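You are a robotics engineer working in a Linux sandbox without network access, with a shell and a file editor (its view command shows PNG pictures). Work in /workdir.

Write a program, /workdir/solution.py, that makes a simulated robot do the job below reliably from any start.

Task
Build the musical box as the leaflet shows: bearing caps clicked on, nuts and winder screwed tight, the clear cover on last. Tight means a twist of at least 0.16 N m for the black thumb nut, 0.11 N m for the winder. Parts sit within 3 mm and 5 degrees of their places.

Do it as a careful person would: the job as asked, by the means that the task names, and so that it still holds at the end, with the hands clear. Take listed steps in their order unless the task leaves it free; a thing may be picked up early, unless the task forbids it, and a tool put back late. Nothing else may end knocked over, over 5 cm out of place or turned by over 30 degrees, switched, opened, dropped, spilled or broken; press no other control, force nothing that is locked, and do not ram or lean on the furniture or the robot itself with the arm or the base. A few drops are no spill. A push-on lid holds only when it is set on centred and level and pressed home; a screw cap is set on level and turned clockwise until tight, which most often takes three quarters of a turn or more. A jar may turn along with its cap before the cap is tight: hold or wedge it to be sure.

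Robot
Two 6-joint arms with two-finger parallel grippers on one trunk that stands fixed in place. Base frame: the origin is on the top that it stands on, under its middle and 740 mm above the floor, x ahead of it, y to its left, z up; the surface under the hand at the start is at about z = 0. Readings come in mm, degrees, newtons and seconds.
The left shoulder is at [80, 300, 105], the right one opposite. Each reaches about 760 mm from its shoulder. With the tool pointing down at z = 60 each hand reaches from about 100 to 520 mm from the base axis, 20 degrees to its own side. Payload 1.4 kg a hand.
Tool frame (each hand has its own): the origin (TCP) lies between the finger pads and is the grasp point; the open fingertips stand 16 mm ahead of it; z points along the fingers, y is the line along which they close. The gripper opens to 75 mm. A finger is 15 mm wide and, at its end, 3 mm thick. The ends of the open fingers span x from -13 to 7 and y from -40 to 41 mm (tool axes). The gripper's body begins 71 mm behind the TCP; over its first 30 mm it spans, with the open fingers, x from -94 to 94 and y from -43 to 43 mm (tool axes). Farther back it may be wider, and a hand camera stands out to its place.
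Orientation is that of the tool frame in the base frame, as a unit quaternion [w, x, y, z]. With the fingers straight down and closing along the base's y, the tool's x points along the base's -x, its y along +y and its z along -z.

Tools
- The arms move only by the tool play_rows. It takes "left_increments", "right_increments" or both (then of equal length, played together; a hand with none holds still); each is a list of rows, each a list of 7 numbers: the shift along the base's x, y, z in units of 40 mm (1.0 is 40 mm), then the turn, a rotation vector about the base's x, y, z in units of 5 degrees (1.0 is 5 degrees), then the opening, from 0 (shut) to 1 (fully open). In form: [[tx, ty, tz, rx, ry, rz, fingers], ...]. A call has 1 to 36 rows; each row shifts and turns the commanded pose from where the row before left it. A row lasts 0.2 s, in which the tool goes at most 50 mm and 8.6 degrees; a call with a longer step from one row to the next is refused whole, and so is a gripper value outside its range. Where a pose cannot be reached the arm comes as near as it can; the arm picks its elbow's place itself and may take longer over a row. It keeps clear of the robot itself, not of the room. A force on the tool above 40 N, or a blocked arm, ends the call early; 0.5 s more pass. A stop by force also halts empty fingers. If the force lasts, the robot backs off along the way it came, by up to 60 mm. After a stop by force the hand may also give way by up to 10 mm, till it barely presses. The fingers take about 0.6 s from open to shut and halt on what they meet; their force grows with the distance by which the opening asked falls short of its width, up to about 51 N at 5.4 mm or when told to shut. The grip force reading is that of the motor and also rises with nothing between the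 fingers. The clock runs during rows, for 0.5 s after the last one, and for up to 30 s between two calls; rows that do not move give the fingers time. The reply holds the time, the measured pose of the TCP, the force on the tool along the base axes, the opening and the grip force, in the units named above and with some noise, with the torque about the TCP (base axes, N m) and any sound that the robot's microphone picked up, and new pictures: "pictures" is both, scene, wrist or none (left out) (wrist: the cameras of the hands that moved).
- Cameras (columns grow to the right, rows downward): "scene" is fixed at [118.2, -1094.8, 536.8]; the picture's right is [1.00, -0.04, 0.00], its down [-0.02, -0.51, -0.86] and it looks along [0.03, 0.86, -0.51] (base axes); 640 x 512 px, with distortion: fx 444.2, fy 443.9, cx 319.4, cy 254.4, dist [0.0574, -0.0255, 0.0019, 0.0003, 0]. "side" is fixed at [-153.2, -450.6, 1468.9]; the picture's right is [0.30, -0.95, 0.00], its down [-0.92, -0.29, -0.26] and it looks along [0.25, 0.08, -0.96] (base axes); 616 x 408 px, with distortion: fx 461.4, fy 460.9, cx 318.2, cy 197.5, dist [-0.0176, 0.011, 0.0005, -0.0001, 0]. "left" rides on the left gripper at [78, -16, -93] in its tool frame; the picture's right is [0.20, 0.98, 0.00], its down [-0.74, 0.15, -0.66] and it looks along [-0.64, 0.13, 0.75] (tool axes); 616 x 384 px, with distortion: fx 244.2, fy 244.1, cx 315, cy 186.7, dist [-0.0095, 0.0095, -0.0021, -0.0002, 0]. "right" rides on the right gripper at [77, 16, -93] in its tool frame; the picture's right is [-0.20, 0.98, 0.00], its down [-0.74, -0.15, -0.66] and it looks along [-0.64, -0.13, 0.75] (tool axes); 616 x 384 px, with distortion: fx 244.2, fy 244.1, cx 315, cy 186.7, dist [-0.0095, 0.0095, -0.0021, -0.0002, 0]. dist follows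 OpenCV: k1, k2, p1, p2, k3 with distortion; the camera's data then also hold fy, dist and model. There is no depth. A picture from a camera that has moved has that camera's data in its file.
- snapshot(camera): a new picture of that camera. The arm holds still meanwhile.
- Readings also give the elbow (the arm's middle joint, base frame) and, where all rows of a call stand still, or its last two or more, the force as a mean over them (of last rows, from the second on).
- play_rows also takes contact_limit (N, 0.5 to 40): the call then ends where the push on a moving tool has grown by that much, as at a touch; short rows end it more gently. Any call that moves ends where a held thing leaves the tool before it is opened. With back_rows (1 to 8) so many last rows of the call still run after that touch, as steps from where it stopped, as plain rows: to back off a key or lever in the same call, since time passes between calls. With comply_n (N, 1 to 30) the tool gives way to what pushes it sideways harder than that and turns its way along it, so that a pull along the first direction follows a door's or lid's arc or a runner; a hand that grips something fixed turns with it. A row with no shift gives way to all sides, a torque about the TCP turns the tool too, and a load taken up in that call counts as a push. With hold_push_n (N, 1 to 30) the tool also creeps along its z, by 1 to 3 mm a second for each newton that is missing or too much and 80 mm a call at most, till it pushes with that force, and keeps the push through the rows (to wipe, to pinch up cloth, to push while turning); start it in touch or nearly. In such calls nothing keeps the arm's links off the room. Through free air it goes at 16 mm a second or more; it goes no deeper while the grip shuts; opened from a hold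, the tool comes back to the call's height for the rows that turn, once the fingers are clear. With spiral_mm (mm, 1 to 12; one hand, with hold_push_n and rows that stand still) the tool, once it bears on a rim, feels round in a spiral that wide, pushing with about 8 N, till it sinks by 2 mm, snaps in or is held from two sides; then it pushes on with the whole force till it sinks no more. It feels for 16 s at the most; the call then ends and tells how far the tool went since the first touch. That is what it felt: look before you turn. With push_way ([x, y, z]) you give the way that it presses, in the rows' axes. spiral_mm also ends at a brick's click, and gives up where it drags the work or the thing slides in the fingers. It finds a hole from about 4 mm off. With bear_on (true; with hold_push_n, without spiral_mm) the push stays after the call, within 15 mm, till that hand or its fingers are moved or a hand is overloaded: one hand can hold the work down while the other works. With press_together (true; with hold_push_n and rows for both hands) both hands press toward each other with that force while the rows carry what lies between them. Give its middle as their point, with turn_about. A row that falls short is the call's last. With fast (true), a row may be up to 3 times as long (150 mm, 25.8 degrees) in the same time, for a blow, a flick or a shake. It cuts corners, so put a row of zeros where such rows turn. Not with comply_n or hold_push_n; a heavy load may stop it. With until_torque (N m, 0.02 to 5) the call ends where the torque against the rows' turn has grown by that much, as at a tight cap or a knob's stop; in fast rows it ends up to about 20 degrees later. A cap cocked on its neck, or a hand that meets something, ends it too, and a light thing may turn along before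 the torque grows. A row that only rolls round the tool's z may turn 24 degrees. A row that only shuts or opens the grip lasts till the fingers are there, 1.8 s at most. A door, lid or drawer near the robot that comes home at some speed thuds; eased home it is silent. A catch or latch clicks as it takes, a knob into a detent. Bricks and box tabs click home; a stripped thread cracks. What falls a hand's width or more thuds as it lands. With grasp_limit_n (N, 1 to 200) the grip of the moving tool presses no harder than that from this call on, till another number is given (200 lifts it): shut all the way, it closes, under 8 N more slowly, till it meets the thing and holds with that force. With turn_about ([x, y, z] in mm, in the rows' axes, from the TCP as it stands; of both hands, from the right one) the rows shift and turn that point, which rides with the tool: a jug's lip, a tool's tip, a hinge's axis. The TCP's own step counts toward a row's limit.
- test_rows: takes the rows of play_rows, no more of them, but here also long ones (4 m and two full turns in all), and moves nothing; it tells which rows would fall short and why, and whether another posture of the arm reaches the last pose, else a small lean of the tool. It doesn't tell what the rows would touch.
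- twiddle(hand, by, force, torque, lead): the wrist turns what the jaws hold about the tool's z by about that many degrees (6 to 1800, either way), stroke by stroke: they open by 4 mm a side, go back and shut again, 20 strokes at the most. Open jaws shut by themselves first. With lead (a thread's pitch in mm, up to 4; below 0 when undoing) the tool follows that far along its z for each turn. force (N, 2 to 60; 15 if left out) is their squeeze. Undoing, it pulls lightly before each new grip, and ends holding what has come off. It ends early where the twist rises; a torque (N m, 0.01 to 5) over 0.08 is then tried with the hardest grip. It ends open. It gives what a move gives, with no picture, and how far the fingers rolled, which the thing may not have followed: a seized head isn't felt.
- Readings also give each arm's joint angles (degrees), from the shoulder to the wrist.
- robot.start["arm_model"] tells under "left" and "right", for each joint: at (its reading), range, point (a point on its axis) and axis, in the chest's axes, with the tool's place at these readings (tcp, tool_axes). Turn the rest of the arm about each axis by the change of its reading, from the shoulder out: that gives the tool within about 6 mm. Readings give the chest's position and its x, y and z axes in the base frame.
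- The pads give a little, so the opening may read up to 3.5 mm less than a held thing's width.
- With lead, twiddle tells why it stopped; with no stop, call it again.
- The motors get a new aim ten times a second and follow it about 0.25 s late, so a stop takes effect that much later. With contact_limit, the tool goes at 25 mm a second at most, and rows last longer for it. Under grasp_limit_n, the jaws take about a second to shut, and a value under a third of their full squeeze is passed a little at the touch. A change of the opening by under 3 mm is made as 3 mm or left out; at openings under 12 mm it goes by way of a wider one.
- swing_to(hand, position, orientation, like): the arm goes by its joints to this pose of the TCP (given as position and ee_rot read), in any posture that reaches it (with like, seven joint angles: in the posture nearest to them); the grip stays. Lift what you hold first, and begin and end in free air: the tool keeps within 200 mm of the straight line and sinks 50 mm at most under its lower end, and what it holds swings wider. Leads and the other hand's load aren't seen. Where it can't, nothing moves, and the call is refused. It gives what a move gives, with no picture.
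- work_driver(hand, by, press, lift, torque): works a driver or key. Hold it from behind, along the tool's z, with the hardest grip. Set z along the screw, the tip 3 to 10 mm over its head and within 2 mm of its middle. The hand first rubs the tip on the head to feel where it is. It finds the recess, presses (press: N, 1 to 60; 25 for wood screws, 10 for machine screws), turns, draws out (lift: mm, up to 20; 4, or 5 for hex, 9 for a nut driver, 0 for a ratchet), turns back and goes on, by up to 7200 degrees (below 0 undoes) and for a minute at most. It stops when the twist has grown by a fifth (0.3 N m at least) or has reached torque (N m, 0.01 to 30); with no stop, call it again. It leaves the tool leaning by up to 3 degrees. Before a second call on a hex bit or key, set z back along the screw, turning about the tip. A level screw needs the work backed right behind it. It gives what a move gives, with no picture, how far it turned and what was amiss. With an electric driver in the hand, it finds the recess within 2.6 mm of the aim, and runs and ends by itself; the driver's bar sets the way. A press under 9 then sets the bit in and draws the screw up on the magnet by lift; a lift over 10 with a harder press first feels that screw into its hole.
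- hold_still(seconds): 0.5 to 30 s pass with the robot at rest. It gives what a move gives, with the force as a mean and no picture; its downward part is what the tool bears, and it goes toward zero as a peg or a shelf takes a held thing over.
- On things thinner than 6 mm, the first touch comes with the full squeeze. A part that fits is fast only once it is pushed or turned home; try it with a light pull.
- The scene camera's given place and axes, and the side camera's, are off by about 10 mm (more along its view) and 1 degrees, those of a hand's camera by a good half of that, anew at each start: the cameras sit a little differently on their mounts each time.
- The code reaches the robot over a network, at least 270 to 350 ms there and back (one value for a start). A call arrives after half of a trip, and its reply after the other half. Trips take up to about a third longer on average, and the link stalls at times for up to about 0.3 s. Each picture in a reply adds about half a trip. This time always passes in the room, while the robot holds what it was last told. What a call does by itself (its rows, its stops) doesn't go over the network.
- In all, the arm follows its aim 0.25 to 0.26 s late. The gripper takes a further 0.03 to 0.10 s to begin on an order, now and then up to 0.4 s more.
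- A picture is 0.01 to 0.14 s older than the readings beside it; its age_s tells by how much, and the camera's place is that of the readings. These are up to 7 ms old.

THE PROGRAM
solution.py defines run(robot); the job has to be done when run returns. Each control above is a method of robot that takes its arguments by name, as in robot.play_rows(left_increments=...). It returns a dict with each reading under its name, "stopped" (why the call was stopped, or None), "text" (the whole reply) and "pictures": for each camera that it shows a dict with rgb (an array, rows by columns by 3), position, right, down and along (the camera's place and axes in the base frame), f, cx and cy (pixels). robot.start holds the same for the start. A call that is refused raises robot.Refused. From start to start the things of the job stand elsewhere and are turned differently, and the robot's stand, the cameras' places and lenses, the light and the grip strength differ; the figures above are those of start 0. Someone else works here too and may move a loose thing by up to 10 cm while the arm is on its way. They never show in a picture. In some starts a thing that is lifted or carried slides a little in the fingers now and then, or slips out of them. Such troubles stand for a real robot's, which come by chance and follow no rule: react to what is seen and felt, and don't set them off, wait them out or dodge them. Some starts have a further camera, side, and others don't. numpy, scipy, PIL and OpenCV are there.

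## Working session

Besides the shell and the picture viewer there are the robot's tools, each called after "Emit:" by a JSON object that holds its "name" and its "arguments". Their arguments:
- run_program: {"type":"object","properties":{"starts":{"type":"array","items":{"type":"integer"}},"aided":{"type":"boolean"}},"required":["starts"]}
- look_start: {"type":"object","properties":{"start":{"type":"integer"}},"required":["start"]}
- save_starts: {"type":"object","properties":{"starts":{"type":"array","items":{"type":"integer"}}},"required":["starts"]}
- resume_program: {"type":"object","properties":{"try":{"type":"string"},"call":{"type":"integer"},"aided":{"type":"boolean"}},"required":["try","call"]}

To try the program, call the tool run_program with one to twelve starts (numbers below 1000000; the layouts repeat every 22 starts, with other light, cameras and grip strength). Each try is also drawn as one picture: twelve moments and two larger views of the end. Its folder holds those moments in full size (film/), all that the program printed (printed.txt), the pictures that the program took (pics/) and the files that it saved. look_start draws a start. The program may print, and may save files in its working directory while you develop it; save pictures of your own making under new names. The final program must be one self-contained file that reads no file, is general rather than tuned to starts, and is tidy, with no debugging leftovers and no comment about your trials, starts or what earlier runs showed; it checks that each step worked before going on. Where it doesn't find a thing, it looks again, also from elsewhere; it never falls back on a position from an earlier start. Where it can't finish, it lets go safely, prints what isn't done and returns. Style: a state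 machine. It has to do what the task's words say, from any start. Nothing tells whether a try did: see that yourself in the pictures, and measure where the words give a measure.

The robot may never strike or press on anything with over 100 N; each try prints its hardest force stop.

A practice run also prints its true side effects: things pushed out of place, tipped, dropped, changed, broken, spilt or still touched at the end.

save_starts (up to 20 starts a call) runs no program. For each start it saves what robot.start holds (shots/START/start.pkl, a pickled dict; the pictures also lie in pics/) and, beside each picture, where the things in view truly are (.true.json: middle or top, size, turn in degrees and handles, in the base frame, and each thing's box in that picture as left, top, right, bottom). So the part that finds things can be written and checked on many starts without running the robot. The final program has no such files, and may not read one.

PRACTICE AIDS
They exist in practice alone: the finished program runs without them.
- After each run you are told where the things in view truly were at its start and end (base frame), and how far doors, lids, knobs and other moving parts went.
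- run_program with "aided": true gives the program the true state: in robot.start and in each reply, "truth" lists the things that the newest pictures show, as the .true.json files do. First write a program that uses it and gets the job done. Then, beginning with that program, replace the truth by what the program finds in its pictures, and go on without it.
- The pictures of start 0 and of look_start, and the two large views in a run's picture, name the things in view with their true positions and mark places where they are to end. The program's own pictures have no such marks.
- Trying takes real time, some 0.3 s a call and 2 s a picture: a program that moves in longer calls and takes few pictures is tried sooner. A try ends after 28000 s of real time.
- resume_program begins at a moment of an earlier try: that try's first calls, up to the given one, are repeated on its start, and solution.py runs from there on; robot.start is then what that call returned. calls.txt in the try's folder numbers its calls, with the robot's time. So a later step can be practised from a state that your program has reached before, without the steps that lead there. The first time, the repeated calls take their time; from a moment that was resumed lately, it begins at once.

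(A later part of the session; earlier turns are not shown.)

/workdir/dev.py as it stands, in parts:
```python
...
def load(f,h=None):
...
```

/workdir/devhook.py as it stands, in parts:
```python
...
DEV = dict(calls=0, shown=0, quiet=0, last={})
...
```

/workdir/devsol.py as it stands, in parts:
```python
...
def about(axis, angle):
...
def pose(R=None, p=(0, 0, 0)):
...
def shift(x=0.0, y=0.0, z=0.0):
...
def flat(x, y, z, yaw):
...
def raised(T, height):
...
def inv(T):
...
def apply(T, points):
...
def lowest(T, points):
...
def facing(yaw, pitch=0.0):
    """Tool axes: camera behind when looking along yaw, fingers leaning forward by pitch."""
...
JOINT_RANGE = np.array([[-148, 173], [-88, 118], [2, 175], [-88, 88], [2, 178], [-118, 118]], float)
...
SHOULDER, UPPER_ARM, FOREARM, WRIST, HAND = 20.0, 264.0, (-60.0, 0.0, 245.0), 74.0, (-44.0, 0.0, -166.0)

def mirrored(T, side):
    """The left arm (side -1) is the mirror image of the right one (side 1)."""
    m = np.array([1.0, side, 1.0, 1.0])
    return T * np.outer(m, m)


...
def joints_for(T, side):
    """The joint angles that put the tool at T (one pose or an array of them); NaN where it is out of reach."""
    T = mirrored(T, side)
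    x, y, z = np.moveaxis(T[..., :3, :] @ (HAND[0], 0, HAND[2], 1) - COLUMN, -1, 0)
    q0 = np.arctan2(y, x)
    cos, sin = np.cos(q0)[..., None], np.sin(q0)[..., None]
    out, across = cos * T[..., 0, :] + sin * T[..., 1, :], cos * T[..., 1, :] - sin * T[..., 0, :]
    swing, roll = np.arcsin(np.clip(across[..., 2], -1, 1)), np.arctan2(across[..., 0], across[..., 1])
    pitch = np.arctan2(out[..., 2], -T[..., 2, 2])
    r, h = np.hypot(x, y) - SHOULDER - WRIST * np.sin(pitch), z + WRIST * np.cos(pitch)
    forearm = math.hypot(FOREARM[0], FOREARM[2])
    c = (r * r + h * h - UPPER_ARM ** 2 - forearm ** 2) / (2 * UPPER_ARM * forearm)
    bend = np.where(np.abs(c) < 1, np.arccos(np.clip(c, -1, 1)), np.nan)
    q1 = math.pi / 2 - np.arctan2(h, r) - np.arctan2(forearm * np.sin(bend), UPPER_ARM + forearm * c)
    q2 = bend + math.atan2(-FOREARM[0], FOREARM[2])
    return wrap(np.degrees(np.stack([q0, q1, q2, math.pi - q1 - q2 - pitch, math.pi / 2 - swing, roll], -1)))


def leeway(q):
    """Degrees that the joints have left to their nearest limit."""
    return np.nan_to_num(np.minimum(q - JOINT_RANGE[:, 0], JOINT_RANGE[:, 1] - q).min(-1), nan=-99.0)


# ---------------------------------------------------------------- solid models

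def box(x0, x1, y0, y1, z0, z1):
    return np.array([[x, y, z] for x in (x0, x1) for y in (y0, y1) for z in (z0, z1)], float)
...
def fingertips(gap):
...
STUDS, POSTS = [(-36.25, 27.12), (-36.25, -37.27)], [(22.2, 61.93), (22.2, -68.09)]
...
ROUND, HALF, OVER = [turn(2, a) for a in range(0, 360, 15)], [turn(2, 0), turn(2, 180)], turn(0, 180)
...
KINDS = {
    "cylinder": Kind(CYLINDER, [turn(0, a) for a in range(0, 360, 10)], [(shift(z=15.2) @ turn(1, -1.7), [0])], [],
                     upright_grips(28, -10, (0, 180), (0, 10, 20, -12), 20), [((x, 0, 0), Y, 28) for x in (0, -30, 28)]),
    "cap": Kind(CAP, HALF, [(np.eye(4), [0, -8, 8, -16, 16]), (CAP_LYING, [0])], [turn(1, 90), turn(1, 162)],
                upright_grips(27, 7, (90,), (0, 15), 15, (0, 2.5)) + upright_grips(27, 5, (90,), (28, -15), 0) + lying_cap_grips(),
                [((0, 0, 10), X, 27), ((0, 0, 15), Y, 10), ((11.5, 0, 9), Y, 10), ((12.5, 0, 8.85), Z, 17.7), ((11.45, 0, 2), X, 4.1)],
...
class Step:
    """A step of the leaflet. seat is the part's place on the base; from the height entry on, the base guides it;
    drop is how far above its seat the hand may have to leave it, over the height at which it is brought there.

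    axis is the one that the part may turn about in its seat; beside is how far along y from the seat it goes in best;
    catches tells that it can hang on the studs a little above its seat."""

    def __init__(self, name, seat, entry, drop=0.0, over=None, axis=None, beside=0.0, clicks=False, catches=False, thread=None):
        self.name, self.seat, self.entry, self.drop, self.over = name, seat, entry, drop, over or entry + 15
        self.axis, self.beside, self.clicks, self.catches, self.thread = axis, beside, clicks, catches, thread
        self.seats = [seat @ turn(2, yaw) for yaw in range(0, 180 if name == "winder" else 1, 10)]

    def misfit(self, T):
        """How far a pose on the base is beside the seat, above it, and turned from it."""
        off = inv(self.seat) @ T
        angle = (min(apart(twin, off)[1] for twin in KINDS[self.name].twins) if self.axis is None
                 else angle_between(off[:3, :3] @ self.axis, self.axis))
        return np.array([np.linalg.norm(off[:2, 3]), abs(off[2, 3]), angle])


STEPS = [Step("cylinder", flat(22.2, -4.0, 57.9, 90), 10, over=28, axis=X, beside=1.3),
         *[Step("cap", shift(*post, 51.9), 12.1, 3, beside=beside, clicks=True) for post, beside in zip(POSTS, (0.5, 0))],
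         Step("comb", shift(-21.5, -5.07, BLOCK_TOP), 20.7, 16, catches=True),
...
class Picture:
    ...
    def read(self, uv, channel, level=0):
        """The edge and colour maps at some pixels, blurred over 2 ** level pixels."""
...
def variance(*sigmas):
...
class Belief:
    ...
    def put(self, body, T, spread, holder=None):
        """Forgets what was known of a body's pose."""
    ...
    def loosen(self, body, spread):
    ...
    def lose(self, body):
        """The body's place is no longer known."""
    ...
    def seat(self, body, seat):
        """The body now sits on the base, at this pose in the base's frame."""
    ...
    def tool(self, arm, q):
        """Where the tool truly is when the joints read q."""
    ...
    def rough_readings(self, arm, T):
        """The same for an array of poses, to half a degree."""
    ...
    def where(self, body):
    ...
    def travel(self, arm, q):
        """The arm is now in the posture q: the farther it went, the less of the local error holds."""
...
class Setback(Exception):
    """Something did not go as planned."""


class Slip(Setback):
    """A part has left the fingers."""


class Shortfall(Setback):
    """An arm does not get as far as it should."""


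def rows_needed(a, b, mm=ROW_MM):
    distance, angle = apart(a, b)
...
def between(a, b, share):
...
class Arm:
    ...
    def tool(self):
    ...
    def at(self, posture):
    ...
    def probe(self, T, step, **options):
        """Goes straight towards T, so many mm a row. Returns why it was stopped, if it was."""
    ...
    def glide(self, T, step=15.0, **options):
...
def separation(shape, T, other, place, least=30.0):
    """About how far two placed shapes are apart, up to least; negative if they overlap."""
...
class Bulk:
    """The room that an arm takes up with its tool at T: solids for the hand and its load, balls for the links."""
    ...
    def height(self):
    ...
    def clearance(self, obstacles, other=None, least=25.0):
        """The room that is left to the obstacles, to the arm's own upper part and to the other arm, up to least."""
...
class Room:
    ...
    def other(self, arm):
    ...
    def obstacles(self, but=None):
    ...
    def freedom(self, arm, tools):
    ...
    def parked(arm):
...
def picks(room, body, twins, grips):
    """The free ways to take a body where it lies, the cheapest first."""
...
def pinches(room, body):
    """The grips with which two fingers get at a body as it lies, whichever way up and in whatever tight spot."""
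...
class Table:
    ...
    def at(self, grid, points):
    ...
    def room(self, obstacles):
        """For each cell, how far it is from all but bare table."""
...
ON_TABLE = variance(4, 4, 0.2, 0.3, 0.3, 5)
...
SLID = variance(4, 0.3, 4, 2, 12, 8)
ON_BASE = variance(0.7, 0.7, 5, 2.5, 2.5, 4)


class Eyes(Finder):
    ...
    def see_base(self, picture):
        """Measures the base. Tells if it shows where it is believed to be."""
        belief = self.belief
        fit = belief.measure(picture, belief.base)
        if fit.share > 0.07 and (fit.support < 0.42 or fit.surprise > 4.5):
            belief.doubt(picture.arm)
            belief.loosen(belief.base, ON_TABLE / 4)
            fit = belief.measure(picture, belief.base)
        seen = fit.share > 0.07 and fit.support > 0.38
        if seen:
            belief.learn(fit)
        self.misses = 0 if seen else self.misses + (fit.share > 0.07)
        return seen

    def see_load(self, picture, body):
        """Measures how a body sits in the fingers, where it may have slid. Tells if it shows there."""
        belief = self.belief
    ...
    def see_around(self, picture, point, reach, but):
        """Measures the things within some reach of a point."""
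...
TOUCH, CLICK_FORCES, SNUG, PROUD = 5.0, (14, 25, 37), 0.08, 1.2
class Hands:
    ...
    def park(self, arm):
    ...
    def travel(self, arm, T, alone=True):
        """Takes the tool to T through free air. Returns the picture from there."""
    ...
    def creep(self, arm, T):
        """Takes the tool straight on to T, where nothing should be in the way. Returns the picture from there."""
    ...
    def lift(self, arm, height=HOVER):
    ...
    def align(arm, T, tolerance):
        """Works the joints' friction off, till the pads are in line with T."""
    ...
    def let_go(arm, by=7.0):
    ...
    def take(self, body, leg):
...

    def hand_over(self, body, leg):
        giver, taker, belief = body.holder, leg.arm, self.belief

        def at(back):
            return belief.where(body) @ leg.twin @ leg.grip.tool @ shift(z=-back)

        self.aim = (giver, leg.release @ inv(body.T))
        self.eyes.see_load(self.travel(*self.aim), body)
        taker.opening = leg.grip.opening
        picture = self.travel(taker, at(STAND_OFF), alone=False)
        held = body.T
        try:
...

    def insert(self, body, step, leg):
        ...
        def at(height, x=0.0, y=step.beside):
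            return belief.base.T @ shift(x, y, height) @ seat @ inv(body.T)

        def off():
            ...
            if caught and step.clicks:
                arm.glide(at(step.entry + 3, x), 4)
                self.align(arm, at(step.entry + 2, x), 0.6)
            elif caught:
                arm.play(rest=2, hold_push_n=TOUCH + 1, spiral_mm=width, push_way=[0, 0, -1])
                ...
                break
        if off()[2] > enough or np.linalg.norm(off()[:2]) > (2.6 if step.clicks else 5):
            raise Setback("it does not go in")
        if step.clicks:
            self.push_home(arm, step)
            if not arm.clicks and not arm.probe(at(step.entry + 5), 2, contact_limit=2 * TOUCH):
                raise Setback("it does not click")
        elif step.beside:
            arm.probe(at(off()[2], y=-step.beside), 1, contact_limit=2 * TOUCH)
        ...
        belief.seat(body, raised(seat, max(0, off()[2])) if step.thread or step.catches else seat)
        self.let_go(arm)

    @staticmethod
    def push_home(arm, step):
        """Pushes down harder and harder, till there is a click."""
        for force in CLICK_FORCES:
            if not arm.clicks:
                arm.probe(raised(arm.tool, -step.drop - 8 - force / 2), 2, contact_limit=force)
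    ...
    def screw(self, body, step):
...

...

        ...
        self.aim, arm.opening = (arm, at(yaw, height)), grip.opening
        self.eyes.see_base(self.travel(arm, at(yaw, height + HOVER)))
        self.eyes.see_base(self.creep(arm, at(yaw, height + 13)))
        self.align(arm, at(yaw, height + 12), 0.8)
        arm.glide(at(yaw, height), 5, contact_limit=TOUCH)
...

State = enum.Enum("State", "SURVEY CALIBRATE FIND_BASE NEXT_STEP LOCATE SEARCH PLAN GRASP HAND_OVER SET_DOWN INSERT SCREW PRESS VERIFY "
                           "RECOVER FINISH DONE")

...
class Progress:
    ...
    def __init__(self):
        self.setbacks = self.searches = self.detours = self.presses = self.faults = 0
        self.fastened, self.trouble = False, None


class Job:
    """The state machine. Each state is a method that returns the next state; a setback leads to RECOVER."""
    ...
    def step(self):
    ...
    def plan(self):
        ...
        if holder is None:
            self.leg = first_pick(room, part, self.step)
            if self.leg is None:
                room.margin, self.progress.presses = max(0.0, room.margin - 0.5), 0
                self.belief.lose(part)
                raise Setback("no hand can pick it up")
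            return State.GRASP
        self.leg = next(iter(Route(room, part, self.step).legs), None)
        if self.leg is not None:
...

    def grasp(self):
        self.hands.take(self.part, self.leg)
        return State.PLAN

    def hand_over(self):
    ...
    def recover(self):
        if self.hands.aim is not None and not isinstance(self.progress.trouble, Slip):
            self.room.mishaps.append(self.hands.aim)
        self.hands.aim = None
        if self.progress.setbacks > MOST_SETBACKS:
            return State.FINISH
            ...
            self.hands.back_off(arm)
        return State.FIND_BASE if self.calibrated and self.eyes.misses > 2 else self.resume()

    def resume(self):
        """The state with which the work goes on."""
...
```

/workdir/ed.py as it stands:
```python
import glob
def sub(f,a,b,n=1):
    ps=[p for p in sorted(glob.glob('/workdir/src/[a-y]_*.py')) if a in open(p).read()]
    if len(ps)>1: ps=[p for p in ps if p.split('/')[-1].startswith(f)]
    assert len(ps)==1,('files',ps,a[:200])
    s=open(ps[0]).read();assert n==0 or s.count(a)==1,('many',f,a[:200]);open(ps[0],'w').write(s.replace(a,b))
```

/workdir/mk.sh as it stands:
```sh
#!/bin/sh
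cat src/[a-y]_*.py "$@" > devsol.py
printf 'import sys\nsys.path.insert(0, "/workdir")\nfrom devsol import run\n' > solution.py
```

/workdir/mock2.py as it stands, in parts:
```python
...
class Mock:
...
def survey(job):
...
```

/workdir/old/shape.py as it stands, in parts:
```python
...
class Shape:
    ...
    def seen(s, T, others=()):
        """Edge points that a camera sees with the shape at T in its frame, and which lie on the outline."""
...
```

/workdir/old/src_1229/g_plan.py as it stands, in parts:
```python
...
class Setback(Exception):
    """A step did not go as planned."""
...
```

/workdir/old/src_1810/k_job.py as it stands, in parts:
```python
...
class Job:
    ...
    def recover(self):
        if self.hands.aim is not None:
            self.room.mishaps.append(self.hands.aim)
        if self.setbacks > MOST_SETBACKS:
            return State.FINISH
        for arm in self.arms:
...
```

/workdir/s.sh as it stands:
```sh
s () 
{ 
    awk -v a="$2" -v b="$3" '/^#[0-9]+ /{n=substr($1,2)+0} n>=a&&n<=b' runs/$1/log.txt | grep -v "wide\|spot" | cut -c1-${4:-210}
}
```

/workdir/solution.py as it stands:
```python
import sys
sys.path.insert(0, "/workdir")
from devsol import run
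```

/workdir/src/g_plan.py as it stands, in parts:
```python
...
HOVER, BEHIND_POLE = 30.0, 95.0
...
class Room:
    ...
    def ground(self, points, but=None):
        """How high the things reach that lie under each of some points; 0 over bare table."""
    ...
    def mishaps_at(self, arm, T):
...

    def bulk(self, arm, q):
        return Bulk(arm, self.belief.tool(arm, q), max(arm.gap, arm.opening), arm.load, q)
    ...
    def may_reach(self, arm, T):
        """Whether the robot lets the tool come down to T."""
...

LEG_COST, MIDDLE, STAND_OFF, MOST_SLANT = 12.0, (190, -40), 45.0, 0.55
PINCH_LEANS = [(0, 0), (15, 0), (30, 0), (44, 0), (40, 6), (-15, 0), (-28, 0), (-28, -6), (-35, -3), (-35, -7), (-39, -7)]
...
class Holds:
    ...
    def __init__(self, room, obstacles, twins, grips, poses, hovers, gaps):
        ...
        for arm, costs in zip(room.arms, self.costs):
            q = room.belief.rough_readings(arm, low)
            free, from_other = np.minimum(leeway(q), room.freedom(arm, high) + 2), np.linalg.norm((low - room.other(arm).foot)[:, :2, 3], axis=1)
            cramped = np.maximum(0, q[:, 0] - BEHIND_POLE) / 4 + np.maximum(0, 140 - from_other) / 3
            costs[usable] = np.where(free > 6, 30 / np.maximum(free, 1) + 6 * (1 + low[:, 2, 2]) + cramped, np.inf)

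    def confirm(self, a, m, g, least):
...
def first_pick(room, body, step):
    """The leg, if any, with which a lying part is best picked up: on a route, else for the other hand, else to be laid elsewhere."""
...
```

```bash
cd /workdir && cat mock2.py; sed -n 1,60p mock.py; . ./s.sh; grep "Not done\|built" runs/029*/printed.txt; ls runs/029_start36/pics | tail -5
```

```text
# kinematic mock: catches plain errors and checks the clearance along all ways
import sys,os,pickle,numpy as np
os.chdir('/workdir');sys.path.insert(0,'/workdir');os.environ['MODS']='abc'
exec(open('hz.py').read());_tp,_tb=true_parts,true_base
from devsol import *
DEV['mock']=1
class Mock:
    Refused=RuntimeError
    def __init__(m,s):
        m.start=pickle.load(open(f'/workdir/shots/{s}/start.pkl','rb'));m.r=dict(m.start);m.T={};m.turned=0;m.worst={}
        for h in('left','right'):
            w,x,y,z=m.r[h+'_ee_rot'];m.T[h]=pose(Rotation.from_quat([x,y,z,w]).as_matrix(),m.r[h+'_position'])
    def test_rows(m,**k): m.tests=getattr(m,'tests',0)+1;return dict(text='fine')
    def play_rows(m,**k):
        r=m.r=dict(m.r);r['stopped']=None;r['pictures']={};r['text']='';job=DEV['job'];st=DEV['state']
        for h in('left','right'):
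            arm=job.arms[h=='left'];rows=k.get(h+'_increments',());assert len(rows)<=36
            for row in rows:
                f=3 if k.get('fast') else 1
                assert np.linalg.norm(row[:3])<=1.25*f and np.linalg.norm(row[3:6])*5<=8.6*f and 0<=row[6]<=1,row
                T=pose(spin(np.array(row[3:6])*5)@m.T[h][:3,:3],m.T[h][:3,3]+np.array(row[:3])*40);r['t']+=.2
                if 'contact_limit' in k and row[2]<0:
                    b=Bulk(arm,T,arm.gap,arm.load);hit=b.height()<-.3
                    if st in('insert','press') and arm.load: hit=(T@arm.load.T)[2,3]<job.step.seat[2,3]+(5 if job.step.thread else -.5)
                    if hit:
                        r['stopped']='force'
                        if k['contact_limit']>10: r['text']='heard: snap'
                        break
                if 'until_torque' in k:
                    if m.turned>900: r['stopped']='torque';break
                    m.turned+=abs(row[5])*5
                if st!='screw': m.turned=0
                m.T[h]=T;w=0
                if st in('grasp','set_down','insert','plan','recover'): w=arm.grasp.width if arm.load else job.leg.grip.width
                if st=='screw': w=KINDS[job.step.name].grips[0].width
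                if st=='hand_over': w=arm.grasp.width if arm.load else job.leg.grip.width
                r[h+'_finger_gap']=max(w,row[6]*75) if row[6]==0 else row[6]*75
                r[h+'_position']=T[:3,3].round(2).tolist();r[h+'_ee_rot']=np.roll(Rotation.from_matrix(T[:3,:3]).as_quat(),1)
                q=joints_for(T,arm.side);assert leeway(q)>-.5,(st,q)
                if len(rows)>4 and not k.keys()&{'contact_limit','until_torque','fast'} and job.belief.base.T is not None:
                    o=job.room.other(arm);c=Bulk(arm,T,arm.gap,arm.load).clearance(job.room.obstacles(),job.room.bulk(o,o.joints))
                    if c<2: m.worst[DEV['calls']+1]=min(m.worst.get(DEV['calls']+1,9),round(c))
        r['t']+=.9;return r
_way=Room.way
def way(self,arm,goal):
    try: return _way(self,arm,goal)
    except Setback:
        o=self.other(arm)
        for q in(arm.joints,goal):
            b=self.bulk(arm,q);print('  q',q,'h %.0f'%b.height(),'self %.0f'%b.clearance([]),'other %.0f'%b.clearance([],self.bulk(o,o.joints)),[(i,round(c)) for i,x in enumerate(self.obstacles()) for c in[b.from_shape(*x,25)] if c<20])
        raise
Room.way=way
def survey(job):
    B=job.belief;Z6=np.zeros((6,6));DEV['job']=job;DEV['state']='survey';B.put(B.base,_tb(s),Z6);B.put(job.leaflet,B.base.T@shift(248,-200),Z6);job.leaflet.shape=LEAFLET_WALL;job.room.fixtures.append((NEIGHBOURS,B.base.T.copy()))
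    tp=_tp(s)
    for k,T in tp: B.put(next(b for b in job.parts if b.name==k and b.T is None),T,Z6)
    d=dict(tp);B.put(job.comb_rest,d['comb']@shift(20,0,-14),Z6)
    if d['cylinder'][2,3]>19.5: B.put(job.cylinder_rest,flat(*d['cylinder'][:2,3],0,bearing(d['cylinder'][:,0])),Z6)
    TB=job.eyes.table;p=TB.points;TB.bare.flat[(p[:,0]>-30)&(p[:,0]<500)&(p[:,1]>B.base.T[1,3]-490)&(p[:,1]<150)]=1
    for sh,T in job.room.obstacles(): TB.bare.flat[sh.distance(apply(inv(T),p+4*Z))<8]=0
    for a in job.arms[::-1]: job.sweep(a)
    return State.CALIBRATE
Job.survey=survey;Eyes.look=lambda *a:None
for n in('see_base','see_load','see_lying','see_around','watch','find'): setattr(Eyes,n,lambda *a:True)
Eyes.inspect=lambda e,p,b,v:DEV['job'].step.seat
Belief.feel=lambda *a:None

# odd lies: mock2.py seed names...
seed=int(sys.argv[1]);rnd=np.random.default_rng(seed);_survey=Job.survey;_tp0=_tp
import builtins
def survey2(job):
    _survey(job);B=job.belief
    for st in STEPS[:idx]:
        b=next(b for b in job.parts if b.name==st.name and b.seat is None);B.seat(b,st.seat);B.merge(b)
    job.steps=[STEPS[idx]];b=next(b for b in job.parts if b.name==name and b.seat is None)
    ob=job.room.obstacles(b)
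    while True:
        T=flat(rnd.uniform(80,400),rnd.uniform(B.base.T[1,3]-420,B.base.T[1,3]+100),0,rnd.uniform(0,360))@lie
        if min(separation(b.shape,T,*o) for o in ob)>1 and job.room.distance(apply(T,b.shape.probes)+.01*Z,b).min()>-1.5 and not job.room.ground(apply(T,b.shape.probes)+150*Z,b).any(): break
    B.put(b,T,np.zeros((6,6)));job.calibrated=True;DEV['T']=T;DEV['near']=min(separation(b.shape,T,*o) for o in ob)
    for o in job.parts:
        if o is not b and o.name==name and o.seat is None: B.lose(o)
    return State.NEXT_STEP
Job.survey=survey2
def nosearch(job): job.progress.setbacks=99;raise Setback('lost')
Job.search=nosearch
for name in sys.argv[2:]:
  idx=[st.name for st in STEPS].index(name)
  for li,lie in enumerate(KINDS[name].lies):
    s=int(rnd.choice([0,1,2,10,14,13]));os.chdir('/workdir');tp_=_tp0(s);_tp=lambda s,v=tp_:v
    d=f'/tmp/mock2_{name}{li}_start{s}';os.makedirs(d,exist_ok=True);os.chdir(d);os.system('rm -rf log.txt fit rec');DEV['calls']=0
    t=time.time();m=Mock(s);out=[];pr=builtins.print;builtins.print=lambda *a,**k:pr(*a,**k) if 'file' in k else out.append(' '.join(map(str,a)))
    run(m);builtins.print=pr
    legs=[l.split()[1][:4]+l.split()[2][0]+l.split()[3] for l in open('log.txt') if l.startswith('   leg')]
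    print(name,li,'s',s,DEV['T'][:2,3].round(),'near %.0f'%DEV['near'],' '.join(legs),'cpu %.0f'%(time.time()-t),m.worst or '',[o[:90] for o in out[:3]+out[3:][-1:] if 'built' not in o],flush=True)
# kinematic mock: catches plain errors and checks the clearance along all ways
import sys,os,pickle,numpy as np
os.chdir('/workdir');sys.path.insert(0,'/workdir');os.environ['MODS']='abc'
exec(open('hz.py').read());_tp,_tb=true_parts,true_base
from devsol import *
DEV['mock']=1
class Mock:
    Refused=RuntimeError
    def __init__(m,s):
        m.start=pickle.load(open(f'/workdir/shots/{s}/start.pkl','rb'));m.r=dict(m.start);m.T={};m.turned=0;m.worst={}
        for h in('left','right'):
            w,x,y,z=m.r[h+'_ee_rot'];m.T[h]=pose(Rotation.from_quat([x,y,z,w]).as_matrix(),m.r[h+'_position'])
    def test_rows(m,**k): m.tests=getattr(m,'tests',0)+1;return dict(text='fine')
    def play_rows(m,**k):
        r=m.r=dict(m.r);r['stopped']=None;r['pictures']={};r['text']='';job=DEV['job'];st=DEV['state']
        for h in('left','right'):
            arm=job.arms[h=='left'];rows=k.get(h+'_increments',());assert len(rows)<=36
            for row in rows:
                f=3 if k.get('fast') else 1
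                assert np.linalg.norm(row[:3])<=1.25*f and np.linalg.norm(row[3:6])*5<=8.6*f and 0<=row[6]<=1,row
                T=pose(spin(np.array(row[3:6])*5)@m.T[h][:3,:3],m.T[h][:3,3]+np.array(row[:3])*40);r['t']+=.2
                if 'contact_limit' in k and row[2]<0:
                    b=Bulk(arm,T,arm.gap,arm.load);hit=b.height()<-.3
                    if st in('insert','press') and arm.load: hit=(T@arm.load.T)[2,3]<job.step.seat[2,3]+(5 if job.step.thread else -.5)
                    if hit:
                        r['stopped']='force'
                        if k['contact_limit']>10: r['text']='heard: snap'
                        break
                if 'until_torque' in k:
                    if m.turned>900: r['stopped']='torque';break
                    m.turned+=abs(row[5])*5
                if st!='screw': m.turned=0
                m.T[h]=T;w=0
                if st in('grasp','set_down','insert','plan','recover'): w=arm.grasp.width if arm.load else job.leg.grip.width
                if st=='screw': w=KINDS[job.step.name].grips[0].width
                if st=='hand_over': w=arm.grasp.width if arm.load else job.leg.grip.width
                r[h+'_finger_gap']=max(w,row[6]*75) if row[6]==0 else row[6]*75
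                r[h+'_position']=T[:3,3].round(2).tolist();r[h+'_ee_rot']=np.roll(Rotation.from_matrix(T[:3,:3]).as_quat(),1)
                q=joints_for(T,arm.side);assert leeway(q)>-.5,(st,q)
                if len(rows)>4 and not k.keys()&{'contact_limit','until_torque','fast'} and job.belief.base.T is not None:
                    o=job.room.other(arm);c=Bulk(arm,T,arm.gap,arm.load).clearance(job.room.obstacles(),job.room.bulk(o,o.joints))
                    if c<2: m.worst[DEV['calls']+1]=min(m.worst.get(DEV['calls']+1,9),round(c))
        r['t']+=.9;return r
_way=Room.way
def way(self,arm,goal):
    try: return _way(self,arm,goal)
    except Setback:
        o=self.other(arm)
        for q in(arm.joints,goal):
            b=self.bulk(arm,q);print('  q',q,'h %.0f'%b.height(),'self %.0f'%b.clearance([]),'other %.0f'%b.clearance([],self.bulk(o,o.joints)),[(i,round(c)) for i,x in enumerate(self.obstacles()) for c in[b.from_shape(*x,25)] if c<20])
        raise
Room.way=way
def survey(job):
    B=job.belief;Z6=np.zeros((6,6));DEV['job']=job;DEV['state']='survey';B.put(B.base,_tb(s),Z6);B.put(job.leaflet,B.base.T@shift(248,-200),Z6);job.leaflet.shape=LEAFLET_WALL;job.room.fixtures.append((NEIGHBOURS,B.base.T.copy()))
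    tp=_tp(s)
    for k,T in tp: B.put(next(b for b in job.parts if b.name==k and b.T is None),T,Z6)
    d=dict(tp);B.put(job.comb_rest,d['comb']@shift(20,0,-14),Z6)
    if d['cylinder'][2,3]>19.5: B.put(job.cylinder_rest,flat(*d['cylinder'][:2,3],0,bearing(d['cylinder'][:,0])),Z6)
    TB=job.eyes.table;p=TB.points;TB.bare.flat[(p[:,0]>-30)&(p[:,0]<500)&(p[:,1]>B.base.T[1,3]-490)&(p[:,1]<150)]=1
    for sh,T in job.room.obstacles(): TB.bare.flat[sh.distance(apply(inv(T),p+4*Z))<8]=0
Not done: nut, nut, barrel, winder, brake, wheel, cover. Stopped at the nut: no hand can pick it up.
490_left.png
493_left.json
493_left.png
495_left.json
495_left.png
```

```bash
cd /workdir && cp -r src old/src_0150 && cat > cov.py <<'E'
src=open('mock2.py').read().split('# odd lies')[0]
exec(src)
os.makedirs('/tmp/cov',exist_ok=True)
s=int(sys.argv[1]);tp_=_tp(s);tb_=_tb(s);_tp=lambda s:tp_;_tb=lambda s:tb_
m=Mock(s);os.chdir('/tmp/cov');job=Job(m);DEV['job']=job;DEV['state']='survey'
job.survey();B=job.belief;room=job.room
for a in job.arms: job.hands.park(a)
def only(name):
    b=next(b for b in job.parts if b.name==name)
    for o in job.parts+[job.comb_rest,job.cylinder_rest]:
        if o is not b: B.lose(o)
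    return b
E
cat > t2.py <<'E'
exec(open('/workdir/cov.py').read())
name=sys.argv[2];b=only(name);K=KINDS[name]
for x in range(200,-21,-20):
    row=''
    for y in range(-120,-481,-20):
        T=flat(x,y,0,30)@K.lies[-1 if name=='cap' and 0 else 0]
        if min(separation(b.shape,T,*o) for o in room.obstacles(b))<1: row+='#';continue
        B.put(b,T,np.zeros((6,6)))
        l=next(picks(room,b,K.twins,K.grips),None)
        if l: row+=l.arm.name[0];continue
        l=next(picks(room,b,HALF[:1],pinches(room,b)),None)
        row+=l.arm.name[0].upper() if l else '.'
    print('%4d'%x,row,flush=True)
E
./mk.sh devhook.py; time OMP_NUM_THREADS=1 timeout 550 python t2.py 14 nut
```

```text
 200 #####rrrrrrrrrrrrrr
 180 rrrrrrrrrrrrrrrrrrr
 160 rrrrrrrrrrrrrrrrrrr
 140 rrrrrrrRRRRRrrrrrrr
 120 rrrrrr..###.Rrrrrrr
 100 rrrr###########rrrr
  80 rrrr###########rrrr
  60 rrrr###########rrrr
  40 rrrl###########rrrr
  20 rrrr###########rrrr
   0 rrrrrrR.###.Rrrrrrr
 -20 llrrrrrlR..Rrrrrrrr
real	0m33.340s
user	0m31.393s
sys	0m0.207s
```

```bash
cd /workdir && cat > t2.py <<'E'
exec(open('/workdir/cov.py').read())
b=only('nut');B.lose(b)
np.set_printoptions(precision=0,suppress=True,linewidth=200)
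ob=room.obstacles()
for p in ((133,-281),(125,-300),(118,-300),(108,-262),(100,-245),(62,0),(70,50)):
  for arm in job.arms:
    ok=[]
    grid=[(yaw,pitch,roll) for yaw in range(0,360,15) for pitch in (-40,-28,-15,0,15,30,45,60) for roll in (-40,-20,0,20,40)]
    Ts=[]
    for yaw,pitch,roll in grid:
        R=facing(yaw,pitch)@about(0,roll);tip=lowest(pose(R),fingertips(0));Ts.append(pose(R,np.r_[p,2]-tip))
    Ts=np.array(Ts);fr=np.minimum(room.freedom(arm,Ts),room.freedom(arm,raised(Ts,HOVER))+2)
    par=room.parked(room.other(arm))
    for g,T,f in zip(grid,Ts,fr):
        if f>6:
            k=Bulk(arm,T,0)
            if k.height()>0.5:
                c=k.clearance(ob,par,12)
                if c>2: ok.append((round(c),round(f),g))
    print(p,arm.name,len(ok),sorted(ok,key=lambda o:-min(o[0],o[1]))[:7],flush=True)
E
time OMP_NUM_THREADS=1 timeout 550 python t2.py 14
```

```text
(133, -281) right 37 [(12, 11, (60, 0, -40)), (12, 11, (330, 0, 40)), (9, 9, (75, 0, -40)), (12, 9, (315, 0, 40)), (12, 8, (60, 15, -40)), (12, 8, (285, 0, 40)), (12, 8, (300, 0, 40))]
(133, -281) left 14 [(12, 48, (315, 15, 40)), (12, 66, (315, 30, 40)), (12, 43, (330, 0, 40)), (12, 63, (330, 15, 40)), (12, 54, (345, 0, 40)), (10, 55, (300, 30, 40)), (10, 59, (345, 15, 40))]
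(125, -300) right 18 [(7, 10, (45, 0, -40)), (7, 10, (315, 0, 40)), (6, 8, (45, 15, -40)), (6, 9, (60, 0, -40)), (6, 7, (60, 15, -40)), (6, 9, (75, 0, -40)), (6, 8, (90, 0, -40))]
(125, -300) left 5 [(6, 49, (300, 30, 40)), (6, 35, (315, 15, 40)), (6, 30, (330, 0, 40)), (6, 60, (330, 15, 40)), (4, 67, (315, 30, 40))]
(118, -300) right 0 []
(118, -300) left 0 []
(108, -262) right 12 [(4, 10, (90, 0, -40)), (4, 7, (90, 15, -40)), (4, 9, (105, 0, -40)), (4, 6, (105, 15, -40)), (4, 8, (315, 0, 40)), (4, 9, (330, 0, 40)), (4, 10, (345, 0, 40))]
(108, -262) left 12 [(4, 26, (315, 0, 40)), (4, 56, (315, 15, 40)), (4, 52, (330, 0, 40)), (4, 68, (330, 15, 40)), (4, 52, (345, 0, 40)), (4, 57, (345, 15, 40)), (3, 44, (0, 15, 40))]
(100, -245) right 0 []
(100, -245) left 0 []
(62, 0) right 6 [(4, 17, (0, 0, -40)), (4, 23, (15, 0, -40)), (3, 32, (30, 0, -40)), (3, 43, (45, 0, -40)), (2, 23, (30, 15, -40)), (2, 46, (60, 0, -40))]
(62, 0) left 6 [(4, 17, (0, 0, 40)), (4, 23, (345, 0, 40)), (3, 43, (315, 0, 40)), (3, 32, (330, 0, 40)), (2, 46, (300, 0, 40)), (2, 23, (330, 15, 40))]
(70, 50) right 34 [(12, 44, (60, 0, -40)), (12, 51, (60, 15, -40)), (12, 47, (75, 15, -40)), (12, 45, (75, 30, -40)), (12, 21, (90, 0, -20)), (12, 15, (105, 0, -20)), (12, 33, (105, 15, -20))]
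(70, 50) left 53 [(12, 29, (0, 0, 20)), (12, 12, (255, 0, 40)), (12, 32, (270, 30, 20)), (12, 20, (285, -15, 20)), (12, 34, (285, 0, 20)), (12, 31, (285, 0, 40)), (12, 41, (285, 15, 20))]
real	0m10.387s
user	0m10.101s
sys	0m0.171s
```

```bash
cd /workdir && cat > t1.py <<'E'
import pickle
for n in (475,476,477):
    name,k,r=pickle.load(open(f'runs/030_start40/rec/{n:04d}.pkl','rb'));print(n,r['text'][:900].replace('\n',' | '),'\n')
E
python t1.py; python capstat.py 19 winder 1; python capstat.py 28 nut 1
```

```text
475 t: 1102.0 | left_position: [250.6, 236.5, 94.7] | left_ee_rot: [-0.065, 0.922, 0.358, 0.132] | left_ft_force: [0.0, 0.6, 0.5] | left_torque: [-0.03, 0.0, 0.05] | left_finger_gap: 30.8 | left_grasp_force: 52.9 | left_joint angles: [45.1, -19.7, 0.0, 132.2, 68.2, 106.9, -92.4] | left_elbow: [11.1, 348.8, 354.2] | right_position: [175.4, -463.6, 170.6] | right_ee_rot: [0.028, 0.459, 0.888, -0.012] | right_ft_force: [0.1, -1.3, 0.1] | right_torque: [0.0, -0.01, 0.03] | right_finger_gap: 17.7 | right_grasp_force: 0.2 | right_joint angles: [-54.9, -8.4, 0.0, 101.4, 83.4, 89.8, -0.2] | right_elbow: [49.1, -284.9, 365.9] | left joints allow a turn about the tool's z of: [20.0, -230.0] | chest position: [-0.2, -0.0, 105.1] | chest axes: [[1.0, 0.0, 0.0], [0.0, 1.0, 0.0], [0.0, 0.0, 1.0]] | stopped in row 5 (left hand): the force on the tool changed by as much as was asked; the commanded pose now lies on the row's line, as far along as  

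476 t: 1115.2 | left_position: [241.9, 230.0, 87.3] | left_ee_rot: [-0.085, 0.913, 0.362, 0.17] | left_ft_force: [-2.7, 3.3, 11.0] | left_mean force: [-0.93, 0.0, 6.13] | left_torque: [-0.38, -0.27, 0.04] | left_finger_gap: 30.8 | left_grasp_force: 53.1 | left_joint angles: [52.5, -17.2, 0.0, 134.3, 67.2, 111.5, -83.4] | left_elbow: [24.9, 345.9, 357.0] | right_position: [175.3, -463.5, 170.5] | right_ee_rot: [0.028, 0.459, 0.888, -0.012] | right_ft_force: [0.1, -0.8, -0.5] | right_mean force: [0.12, -0.11, 0.1] | right_torque: [-0.02, 0.03, -0.04] | right_finger_gap: 17.7 | right_grasp_force: 0.0 | right_joint angles: [-54.9, -8.4, 0.0, 101.5, 83.4, 89.8, -0.2] | right_elbow: [49.1, -284.9, 365.9] | left joints allow a turn about the tool's z of: [30.0, -220.0] | the left tool went since the first touch: [-8.4, -3.8, -1.0] | chest position: [-0.2, -0.0, 105.1] | chest axes: [[1.0, 0.0, 0.0001], [0.0, 1.0, 0.0001], [-0.0001, -0.0001,  

477 t: 1117.1 | left_position: [228.8, 218.5, 100.7] | left_ee_rot: [-0.074, 0.927, 0.352, 0.11] | left_ft_force: [-0.5, 1.6, -9.9] | left_torque: [0.3, 0.17, 0.02] | left_finger_gap: 30.8 | left_grasp_force: 53.2 | left_joint angles: [52.5, -17.9, 0.0, 129.1, 73.4, 104.5, -85.4] | left_elbow: [22.9, 348.0, 355.9] | right_position: [175.3, -463.5, 170.5] | right_ee_rot: [0.028, 0.459, 0.888, -0.012] | right_ft_force: [-0.1, 0.0, -0.3] | right_torque: [0.0, -0.02, 0.02] | right_finger_gap: 17.7 | right_grasp_force: 0.0 | right_joint angles: [-54.9, -8.4, 0.0, 101.5, 83.4, 89.8, -0.2] | right_elbow: [49.1, -284.9, 365.9] | left joints allow a turn about the tool's z of: [30.0, -220.0] | chest position: [-0.2, -0.0, 105.1] | chest axes: [[1.0, 0.0, -0.0001], [0.0, 1.0, -0.0001], [0.0001, 0.0001, 1.0]] 

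021/32 l c6:-0.4,-0.4,3.6 
028/33 l c6:-0.0,1.8,7.5 S:-0.9,-0.5,1.7 c6:-0.7,-0.2,1.7 
028/35 l c6:-1.1,0.9,5.0 
028/37 l c6:-0.2,-0.7,5.5 c6:-0.3,-0.8,5.5 
028/38 l c6:-0.2,0.3,3.1 
030/39 l c6:-0.2,0.1,5.5 
030/40 l c6:-0.7,0.8,8.3 S:-8.5,-3.5,0.6 it does not go in @ inse
030/40 l  it slipped out of the fi
030/41 l c6:-1.0,-0.3,3.5 
030/42 l c6:-0.8,-0.0,11.9 S:0.2,-1.0,5.6 c6:0.4,-0.9,5.5 
028/33 r c6:0.6,0.7,9.8 S:0.6,0.9,9.0 c6:0.9,0.8,9.8 S:-0.5,0.4,4.4 c6:0.1,0.1,4.3 
028/33 r c6:0.3,-0.1,4.5 
028/35 l c6:-0.2,-0.0,4.8 
028/35 r c6:-1.7,-0.1,5.3 c6:-0.6,-0.1,5.3 
028/37 l c6:0.2,0.7,5.3 
028/37 r c6:0.9,-1.3,10.0 S:0.4,0.3,4.8 c6:1.3,0.1,4.5 
028/38 l c6:0.6,0.3,4.7 
028/38 r  it slipped out of the fi
028/38 r c6:0.9,0.4,10.9 S:-0.4,2.1,9.7 c6:-1.1,2.2,10.5 S:-1.7,3.0,9.7 c6:-1.2,3.1,10.2 S:5.8,3.2,10.3 c6:5.6,4.9,11.0 it does not go in @ inse
028/38 r c6:-0.2,0.4,4.7 
030/39 l c6:-1.5,0.3,9.9 S:0.6,-0.8,4.8 c6:0.6,-0.8,4.9 
030/39 r c6:0.3,-0.7,5.4 c6:0.1,-0.4,5.2 
030/40 l c6:-0.6,0.1,5.2 
030/40 r c6:0.6,-0.8,4.1 
030/41 r c6:0.3,-0.2,4.8 
030/41 r c6:-0.4,0.4,4.9 
030/42 r c6:0.2,0.3,4.0 
030/42 r c6:-0.4,-0.3,4.6 
```

```bash
cd /workdir && cat > e1.py <<'E'
from ed import sub
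# cap: clear of the gear on the way in; let go and press if no click
sub('c','''    axis is the one that the part may turn about in its seat; beside is how far along y from the seat it goes in best;
    catches tells that it can hang on the studs a little above its seat."""

    def __init__(self, name, seat, entry, drop=0.0, over=None, axis=None, beside=0.0, clicks=False, catches=False, thread=None):
        self.name, self.seat, self.entry, self.drop, self.over = name, seat, entry, drop, over or entry + 15
        self.axis, self.beside, self.clicks, self.catches, self.thread = axis, beside, clicks, catches, thread
''','''    axis is the one that the part may turn about in its seat; beside is how far along y from the seat it goes in best, and slant
    how much farther for each mm of height; catches tells that it can hang on the studs a little above its seat."""

    def __init__(self, name, seat, entry, drop=0.0, over=None, axis=None, beside=0.0, slant=0.0, clicks=False, catches=False, thread=None):
        self.name, self.seat, self.entry, self.drop, self.over = name, seat, entry, drop, over or entry + 15
        self.axis, self.beside, self.slant, self.clicks, self.catches, self.thread = axis, beside, slant, clicks, catches, thread
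''')
sub('c','''12.1, 3, beside=beside, clicks=True) for post, beside in zip(POSTS, (0.5, 0))]''','''12.1, 3, slant=slant, clicks=True) for post, slant in zip(POSTS, (0.09, 0))]''')
sub('j','''            return belief.base.T @ shift(x, y, height) @ seat @ inv(body.T)''','''            return belief.base.T @ shift(x, y + step.slant * height, height) @ seat @ inv(body.T)''')
sub('j','''                arm.glide(at(step.entry + 3, x), 4)
                self.align(arm, at(step.entry + 2, x), 0.6)
''','''                above = max(step.entry, off()[2]) + 2
                arm.glide(at(above + 1, x), 4)
                self.align(arm, at(above, x), 0.6)
''')
sub('j','''        if off()[2] > enough or np.linalg.norm(off()[:2]) > (2.6 if step.clicks else 5):
            raise Setback("it does not go in")
        if step.clicks:
            self.push_home(arm, step)
            if not arm.clicks and not arm.probe(at(step.entry + 5), 2, contact_limit=2 * TOUCH):
                raise Setback("it does not click")
''','''        astray = np.linalg.norm(off()[:2]) > (2.6 if step.clicks else 5)
        if off()[2] > enough or astray and not (step.thread or arm.clicks):
            raise Setback("it does not go in")
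        if step.clicks:
            self.push_home(arm, step, CLICK_FORCES[:2])
''')
sub('j','''        self.let_go(arm)

    @staticmethod
    def push_home(arm, step):
        """Pushes down harder and harder, till there is a click."""
        for force in CLICK_FORCES:
''','''        self.let_go(arm, 14 if astray else 7)
        if astray and step.thread:
            belief.loosen(belief.base, ON_TABLE)
            raise Setback("it went down beside its place, or took the base along")

    @staticmethod
    def push_home(arm, step, forces=CLICK_FORCES):
        """Pushes down harder and harder, till there is a click."""
        for force in forces:
''')
sub('j','''        self.eyes.see_base(self.travel(arm, at(yaw, height + HOVER)))
        self.eyes.see_base(self.creep(arm, at(yaw, height + 13)))
''','''        seen = self.eyes.see_base(self.travel(arm, at(yaw, height + HOVER)))
        if not self.eyes.see_base(self.creep(arm, at(yaw, height + 13))) | seen:
            raise Setback("the way to it is not to be seen")
''')
# base not seen
sub('i','''        self.misses = 0 if seen else self.misses + (fit.share > 0.07)
        return seen
''','''        self.misses = 0 if seen else self.misses + (fit.share > 0.07)
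        if self.misses > MOST_MISSES:
            raise Setback("the base is not where it was")
        return seen
''')
sub('i','''ON_BASE = variance(0.7, 0.7, 5, 2.5, 2.5, 4)
''','''ON_BASE = variance(0.7, 0.7, 5, 2.5, 2.5, 4)
MOST_MISSES = 2
''')
sub('k','''        return State.FIND_BASE if self.calibrated and self.eyes.misses > 2 else self.resume()''','''        return State.FIND_BASE if self.eyes.misses > MOST_MISSES else self.resume()''')
sub('k','''        if self.hands.aim is not None and not isinstance(self.progress.trouble, Slip):
            self.room.mishaps.append(self.hands.aim)
        self.hands.aim = None
''','''        if self.hands.aim is not None:
            self.room.mishaps += [self.hands.aim] * getattr(self.progress.trouble, "blame", 1)
        self.hands.aim, self.progress.detours = None, 0
''')
sub('f','''    """Something did not go as planned."""
''','''    """Something did not go as planned. blame is how much that speaks against trying it in the same way again."""

    blame = 1
''')
sub('f','''    """A part has left the fingers."""
''','''    """A part has left the fingers."""

    blame = 0
''')
sub('f','''    """An arm does not get as far as it should."""
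''','''    """An arm does not get as far as it should."""

    blame = 3
''')
# reach near the full stretch
sub('a','''    return np.nan_to_num(np.minimum(q - JOINT_RANGE[:, 0], JOINT_RANGE[:, 1] - q).min(-1), nan=-99.0)''','''    return np.nan_to_num(np.minimum(q - JOINT_RANGE[:, 0], JOINT_RANGE[:, 1] - q).min(-1), nan=-99.0)


def slack(q):
    """The same, but less where the arm is nearly stretched, as small errors then take more of it."""
    return np.minimum(leeway(q), 25) * np.clip(np.nan_to_num(q[..., 2] - STRETCHED) / 45, 0, 1)''')
sub('a','''

def mirrored(T, side):''','''STRETCHED = math.degrees(math.atan2(-FOREARM[0], FOREARM[2]))


def mirrored(T, side):''')
sub('a','''    q2 = bend + math.atan2(-FOREARM[0], FOREARM[2])''','''    q2 = bend + math.radians(STRETCHED)''')
sub('g','''            q = room.belief.rough_readings(arm, low)
            free, from_other = np.minimum(leeway(q), room.freedom(arm, high) + 2), np.linalg.norm((low - room.other(arm).foot)[:, :2, 3], axis=1)
            cramped = np.maximum(0, q[:, 0] - BEHIND_POLE) / 4 + np.maximum(0, 140 - from_other) / 3
            costs[usable] = np.where(free > 6, 30 / np.maximum(free, 1) + 6 * (1 + low[:, 2, 2]) + cramped, np.inf)
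''','''            costs[usable] = room.strain(arm, low, high)
''')
sub('g','''    def bulk(self, arm, q):''','''    def strain(self, arm, low, high):
        """How awkward it is for an arm to bring its tool from each of some high poses to a low one; infinite if it can't."""
        q, above = (self.belief.rough_readings(arm, tools) for tools in (low, high))
        from_other = np.linalg.norm((low - self.other(arm).foot)[:, :2, 3], axis=1)
        cramped = np.maximum(0, q[:, 0] - BEHIND_POLE) / 4 + np.maximum(0, 140 - from_other) / 3
        tight = 350 / np.maximum(np.minimum(slack(q), slack(above) + 2), 3) ** 2
        return np.where(np.minimum(leeway(q), leeway(above) + 2) > 6, tight + cramped + 6 * (1 + low[:, 2, 2]), np.inf)

    def bulk(self, arm, q):''')
# shove
open('src/g_plan.py','a').write('''

def shove(room, body):
    """The arm, and the poses between which its shut fingers slide a body that no hand can take to a roomier spot; or None.

    They push it from behind, or else bear on its top."""
    middle, obstacles, options = apply(body.T, body.shape.centre) * (1, 1, 0), room.obstacles(body), []
    leans = itertools.product(range(0, 360, 15), (-15, 0, 15, 30), (-42, -21, 0, 21, 42))
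    tools = np.array([pose(R, -lowest(pose(R), fingertips(0))) for R in (facing(yaw, pitch) @ about(0, roll) for yaw, pitch, roll in leans)])

    def room_at(move):
        return min(separation(body.shape, shift(*move) @ body.T, *other, SHOVE) for other in obstacles)

    def clear(arm, T, things):
        bulk = Bulk(arm, T, 0)
        return bulk.height() > -0.6 and bulk.clearance(things, room.parked(room.other(arm)), 2) > 1

    for way in (about(2, yaw)[:, 0] for yaw in range(0, 360, 20)):
        end = middle + SHOVE * way
        if min(room_at(distance * way) for distance in np.linspace(8, SHOVE, 4)) > min(room_at(0 * way), 2) - 1:
            behind = ((middle - apply(body.T, body.shape.probes)) @ way).max()
            worth = room_at(SHOVE * way) / 2 - np.linalg.norm(end[:2] - MIDDLE) / 8
            for back, lead, cost in ((behind + 8, 8, 0), (0.3 * behind, 3, 6)):
                point = middle - back * way
                starts = shift(*point[:2], room.ground(np.array([point + 200 * Z]))[0]) @ tools
                ends = shift(*(SHOVE + lead) * way) @ starts
                for arm in room.arms:
                    costs = cost - worth + np.maximum(*(room.strain(arm, low, raised(low, HOVER)) for low in (starts, ends)))
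                    options += [(costs[i], arm, starts[i], ends[i]) for i in np.nonzero(costs < np.inf)[0]]
    options = [(cost + 8 * room.mishaps_at(arm, start), arm, start, end) for cost, arm, start, end in options]
    for _, arm, start, end in sorted(options, key=lambda option: option[0]):
        if (clear(arm, raised(start, 2.5), room.obstacles()) and all(clear(arm, between(start, end, share), obstacles) for share in (0, 0.3, 0.6, 1))
                and room.may_reach(arm, start)):
            return arm, start, end
    return None
''')
sub('g','''LEG_COST, MIDDLE, STAND_OFF, MOST_SLANT = 12.0, (190, -40), 45.0, 0.55''','''LEG_COST, MIDDLE, STAND_OFF, MOST_SLANT, SHOVE = 12.0, (190, -40), 45.0, 0.55, 40.0''')
sub('j','''    def hand_over(self, body, leg):''','''    def slide(self, body, arm, start, end):
        """Slides a body over the table with the shut fingers. Where it comes to lie has to be seen."""
        self.aim, arm.opening, planned = (arm, start), 0.0, inv(body.T) @ start
        self.eyes.see_around(self.travel(arm, raised(start, HOVER)), start[:3, 3], 70, None)
        start, way = body.T @ planned, end[:3, 3] - start[:3, 3]
        self.belief.lose(body)
        self.align(arm, raised(start, 12), 1.2)
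        arm.probe(raised(start, -6), 3, contact_limit=TOUCH)
        if arm.tool[2, 3] > start[2, 3] + 8:
            raise Setback("the fingers met something on their way down")
        body.last += way
        arm.probe(shift(*way) @ arm.tool, 2.5, hold_push_n=TOUCH - 1, push_way=[0, 0, -1])
        self.lift(arm)

    def hand_over(self, body, leg):''')
sub('k','''PLAN GRASP HAND_OVER SET_DOWN INSERT SCREW PRESS VERIFY "
                           "RECOVER FINISH DONE")''','''PLAN GRASP SLIDE HAND_OVER SET_DOWN INSERT SCREW PRESS "
                           "VERIFY RECOVER FINISH DONE")''')
sub('k','''            self.leg = first_pick(room, part, self.step)
            if self.leg is None:
                room.margin, self.progress.presses = max(0.0, room.margin - 0.5), 0
                self.belief.lose(part)
                raise Setback("no hand can pick it up")
            return State.GRASP
''','''            self.leg = first_pick(room, part, self.step) if self.progress.fumbles < 4 else None
            return State.SLIDE if self.leg is None else State.GRASP
''')
sub('k','''        self.hands.take(self.part, self.leg)
        return State.PLAN
''','''        self.progress.fumbles += 1
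        self.hands.take(self.part, self.leg)
        self.progress.fumbles = 0
        return State.PLAN

    def slide(self):
        """Gets a part out of a spot where no hand can take it. At first it is only looked at again, and less room is asked for."""
        self.room.margin, self.progress.fumbles = max(0.0, self.room.margin - 0.5), 0
        way = shove(self.room, self.part) if self.room.margin == 0 else None
        if way is not None:
            self.hands.slide(self.part, *way)
        self.belief.lose(self.part)
        raise Setback("no hand can pick it up")
''')
sub('k','''self.presses = self.faults = 0''','''self.fumbles = self.presses = self.faults = 0''')
E
PYTHONPATH=/workdir python e1.py && ./mk.sh devhook.py && cat > t2.py <<'E'
exec(open('/workdir/cov.py').read())
np.set_printoptions(precision=0,suppress=True,linewidth=200)
b=only('nut')
for p in ((133,-281),(128,-300),(118,-258),(112,-240),(70,0),(-2,-280)):
    B.put(b,flat(*p,0,0),np.zeros((6,6)));t=time.time()
    print(p,'sep %.0f'%min(separation(b.shape,b.T,*o) for o in room.obstacles(b)),end=' ')
    r=shove(room,b)
    print(r and (r[0].name,apply(r[1],(0,0,16)),apply(r[2],(0,0,16)),r[1][:3,2]*100),'%.0f s'%(time.time()-t),flush=True)
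E
OMP_NUM_THREADS=1 timeout 550 python t2.py 14
```

```text
(133, -281) sep 9 ('right', array([ 127., -306.,    2.]), array([ 136., -259.,    2.]), array([-36.,   0., -93.])) 3 s
(128, -300) sep 2 ('right', array([ 114., -321.,    2.]), array([ 138., -280.,    2.]), array([-58.,  33., -74.])) 3 s
(118, -258) sep 6 ('right', array([ 115., -258.,   16.]), array([ 148., -230.,   16.]), array([-60.,  36., -72.])) 4 s
(112, -240) sep 2 ('right', array([ 104., -237.,   14.]), array([ 145., -223.,   14.]), array([-31., -18., -93.])) 2 s
(70, 0) sep 2 ('right', array([70.,  6., 14.]), array([111.,  -9.,  14.]), array([-18.,  31., -93.])) 8 s
(-2, -280) sep -0 ('right', array([  -0., -284.,   16.]), array([ -40., -269.,   16.]), array([ 17., -68., -72.])) 2 s
```

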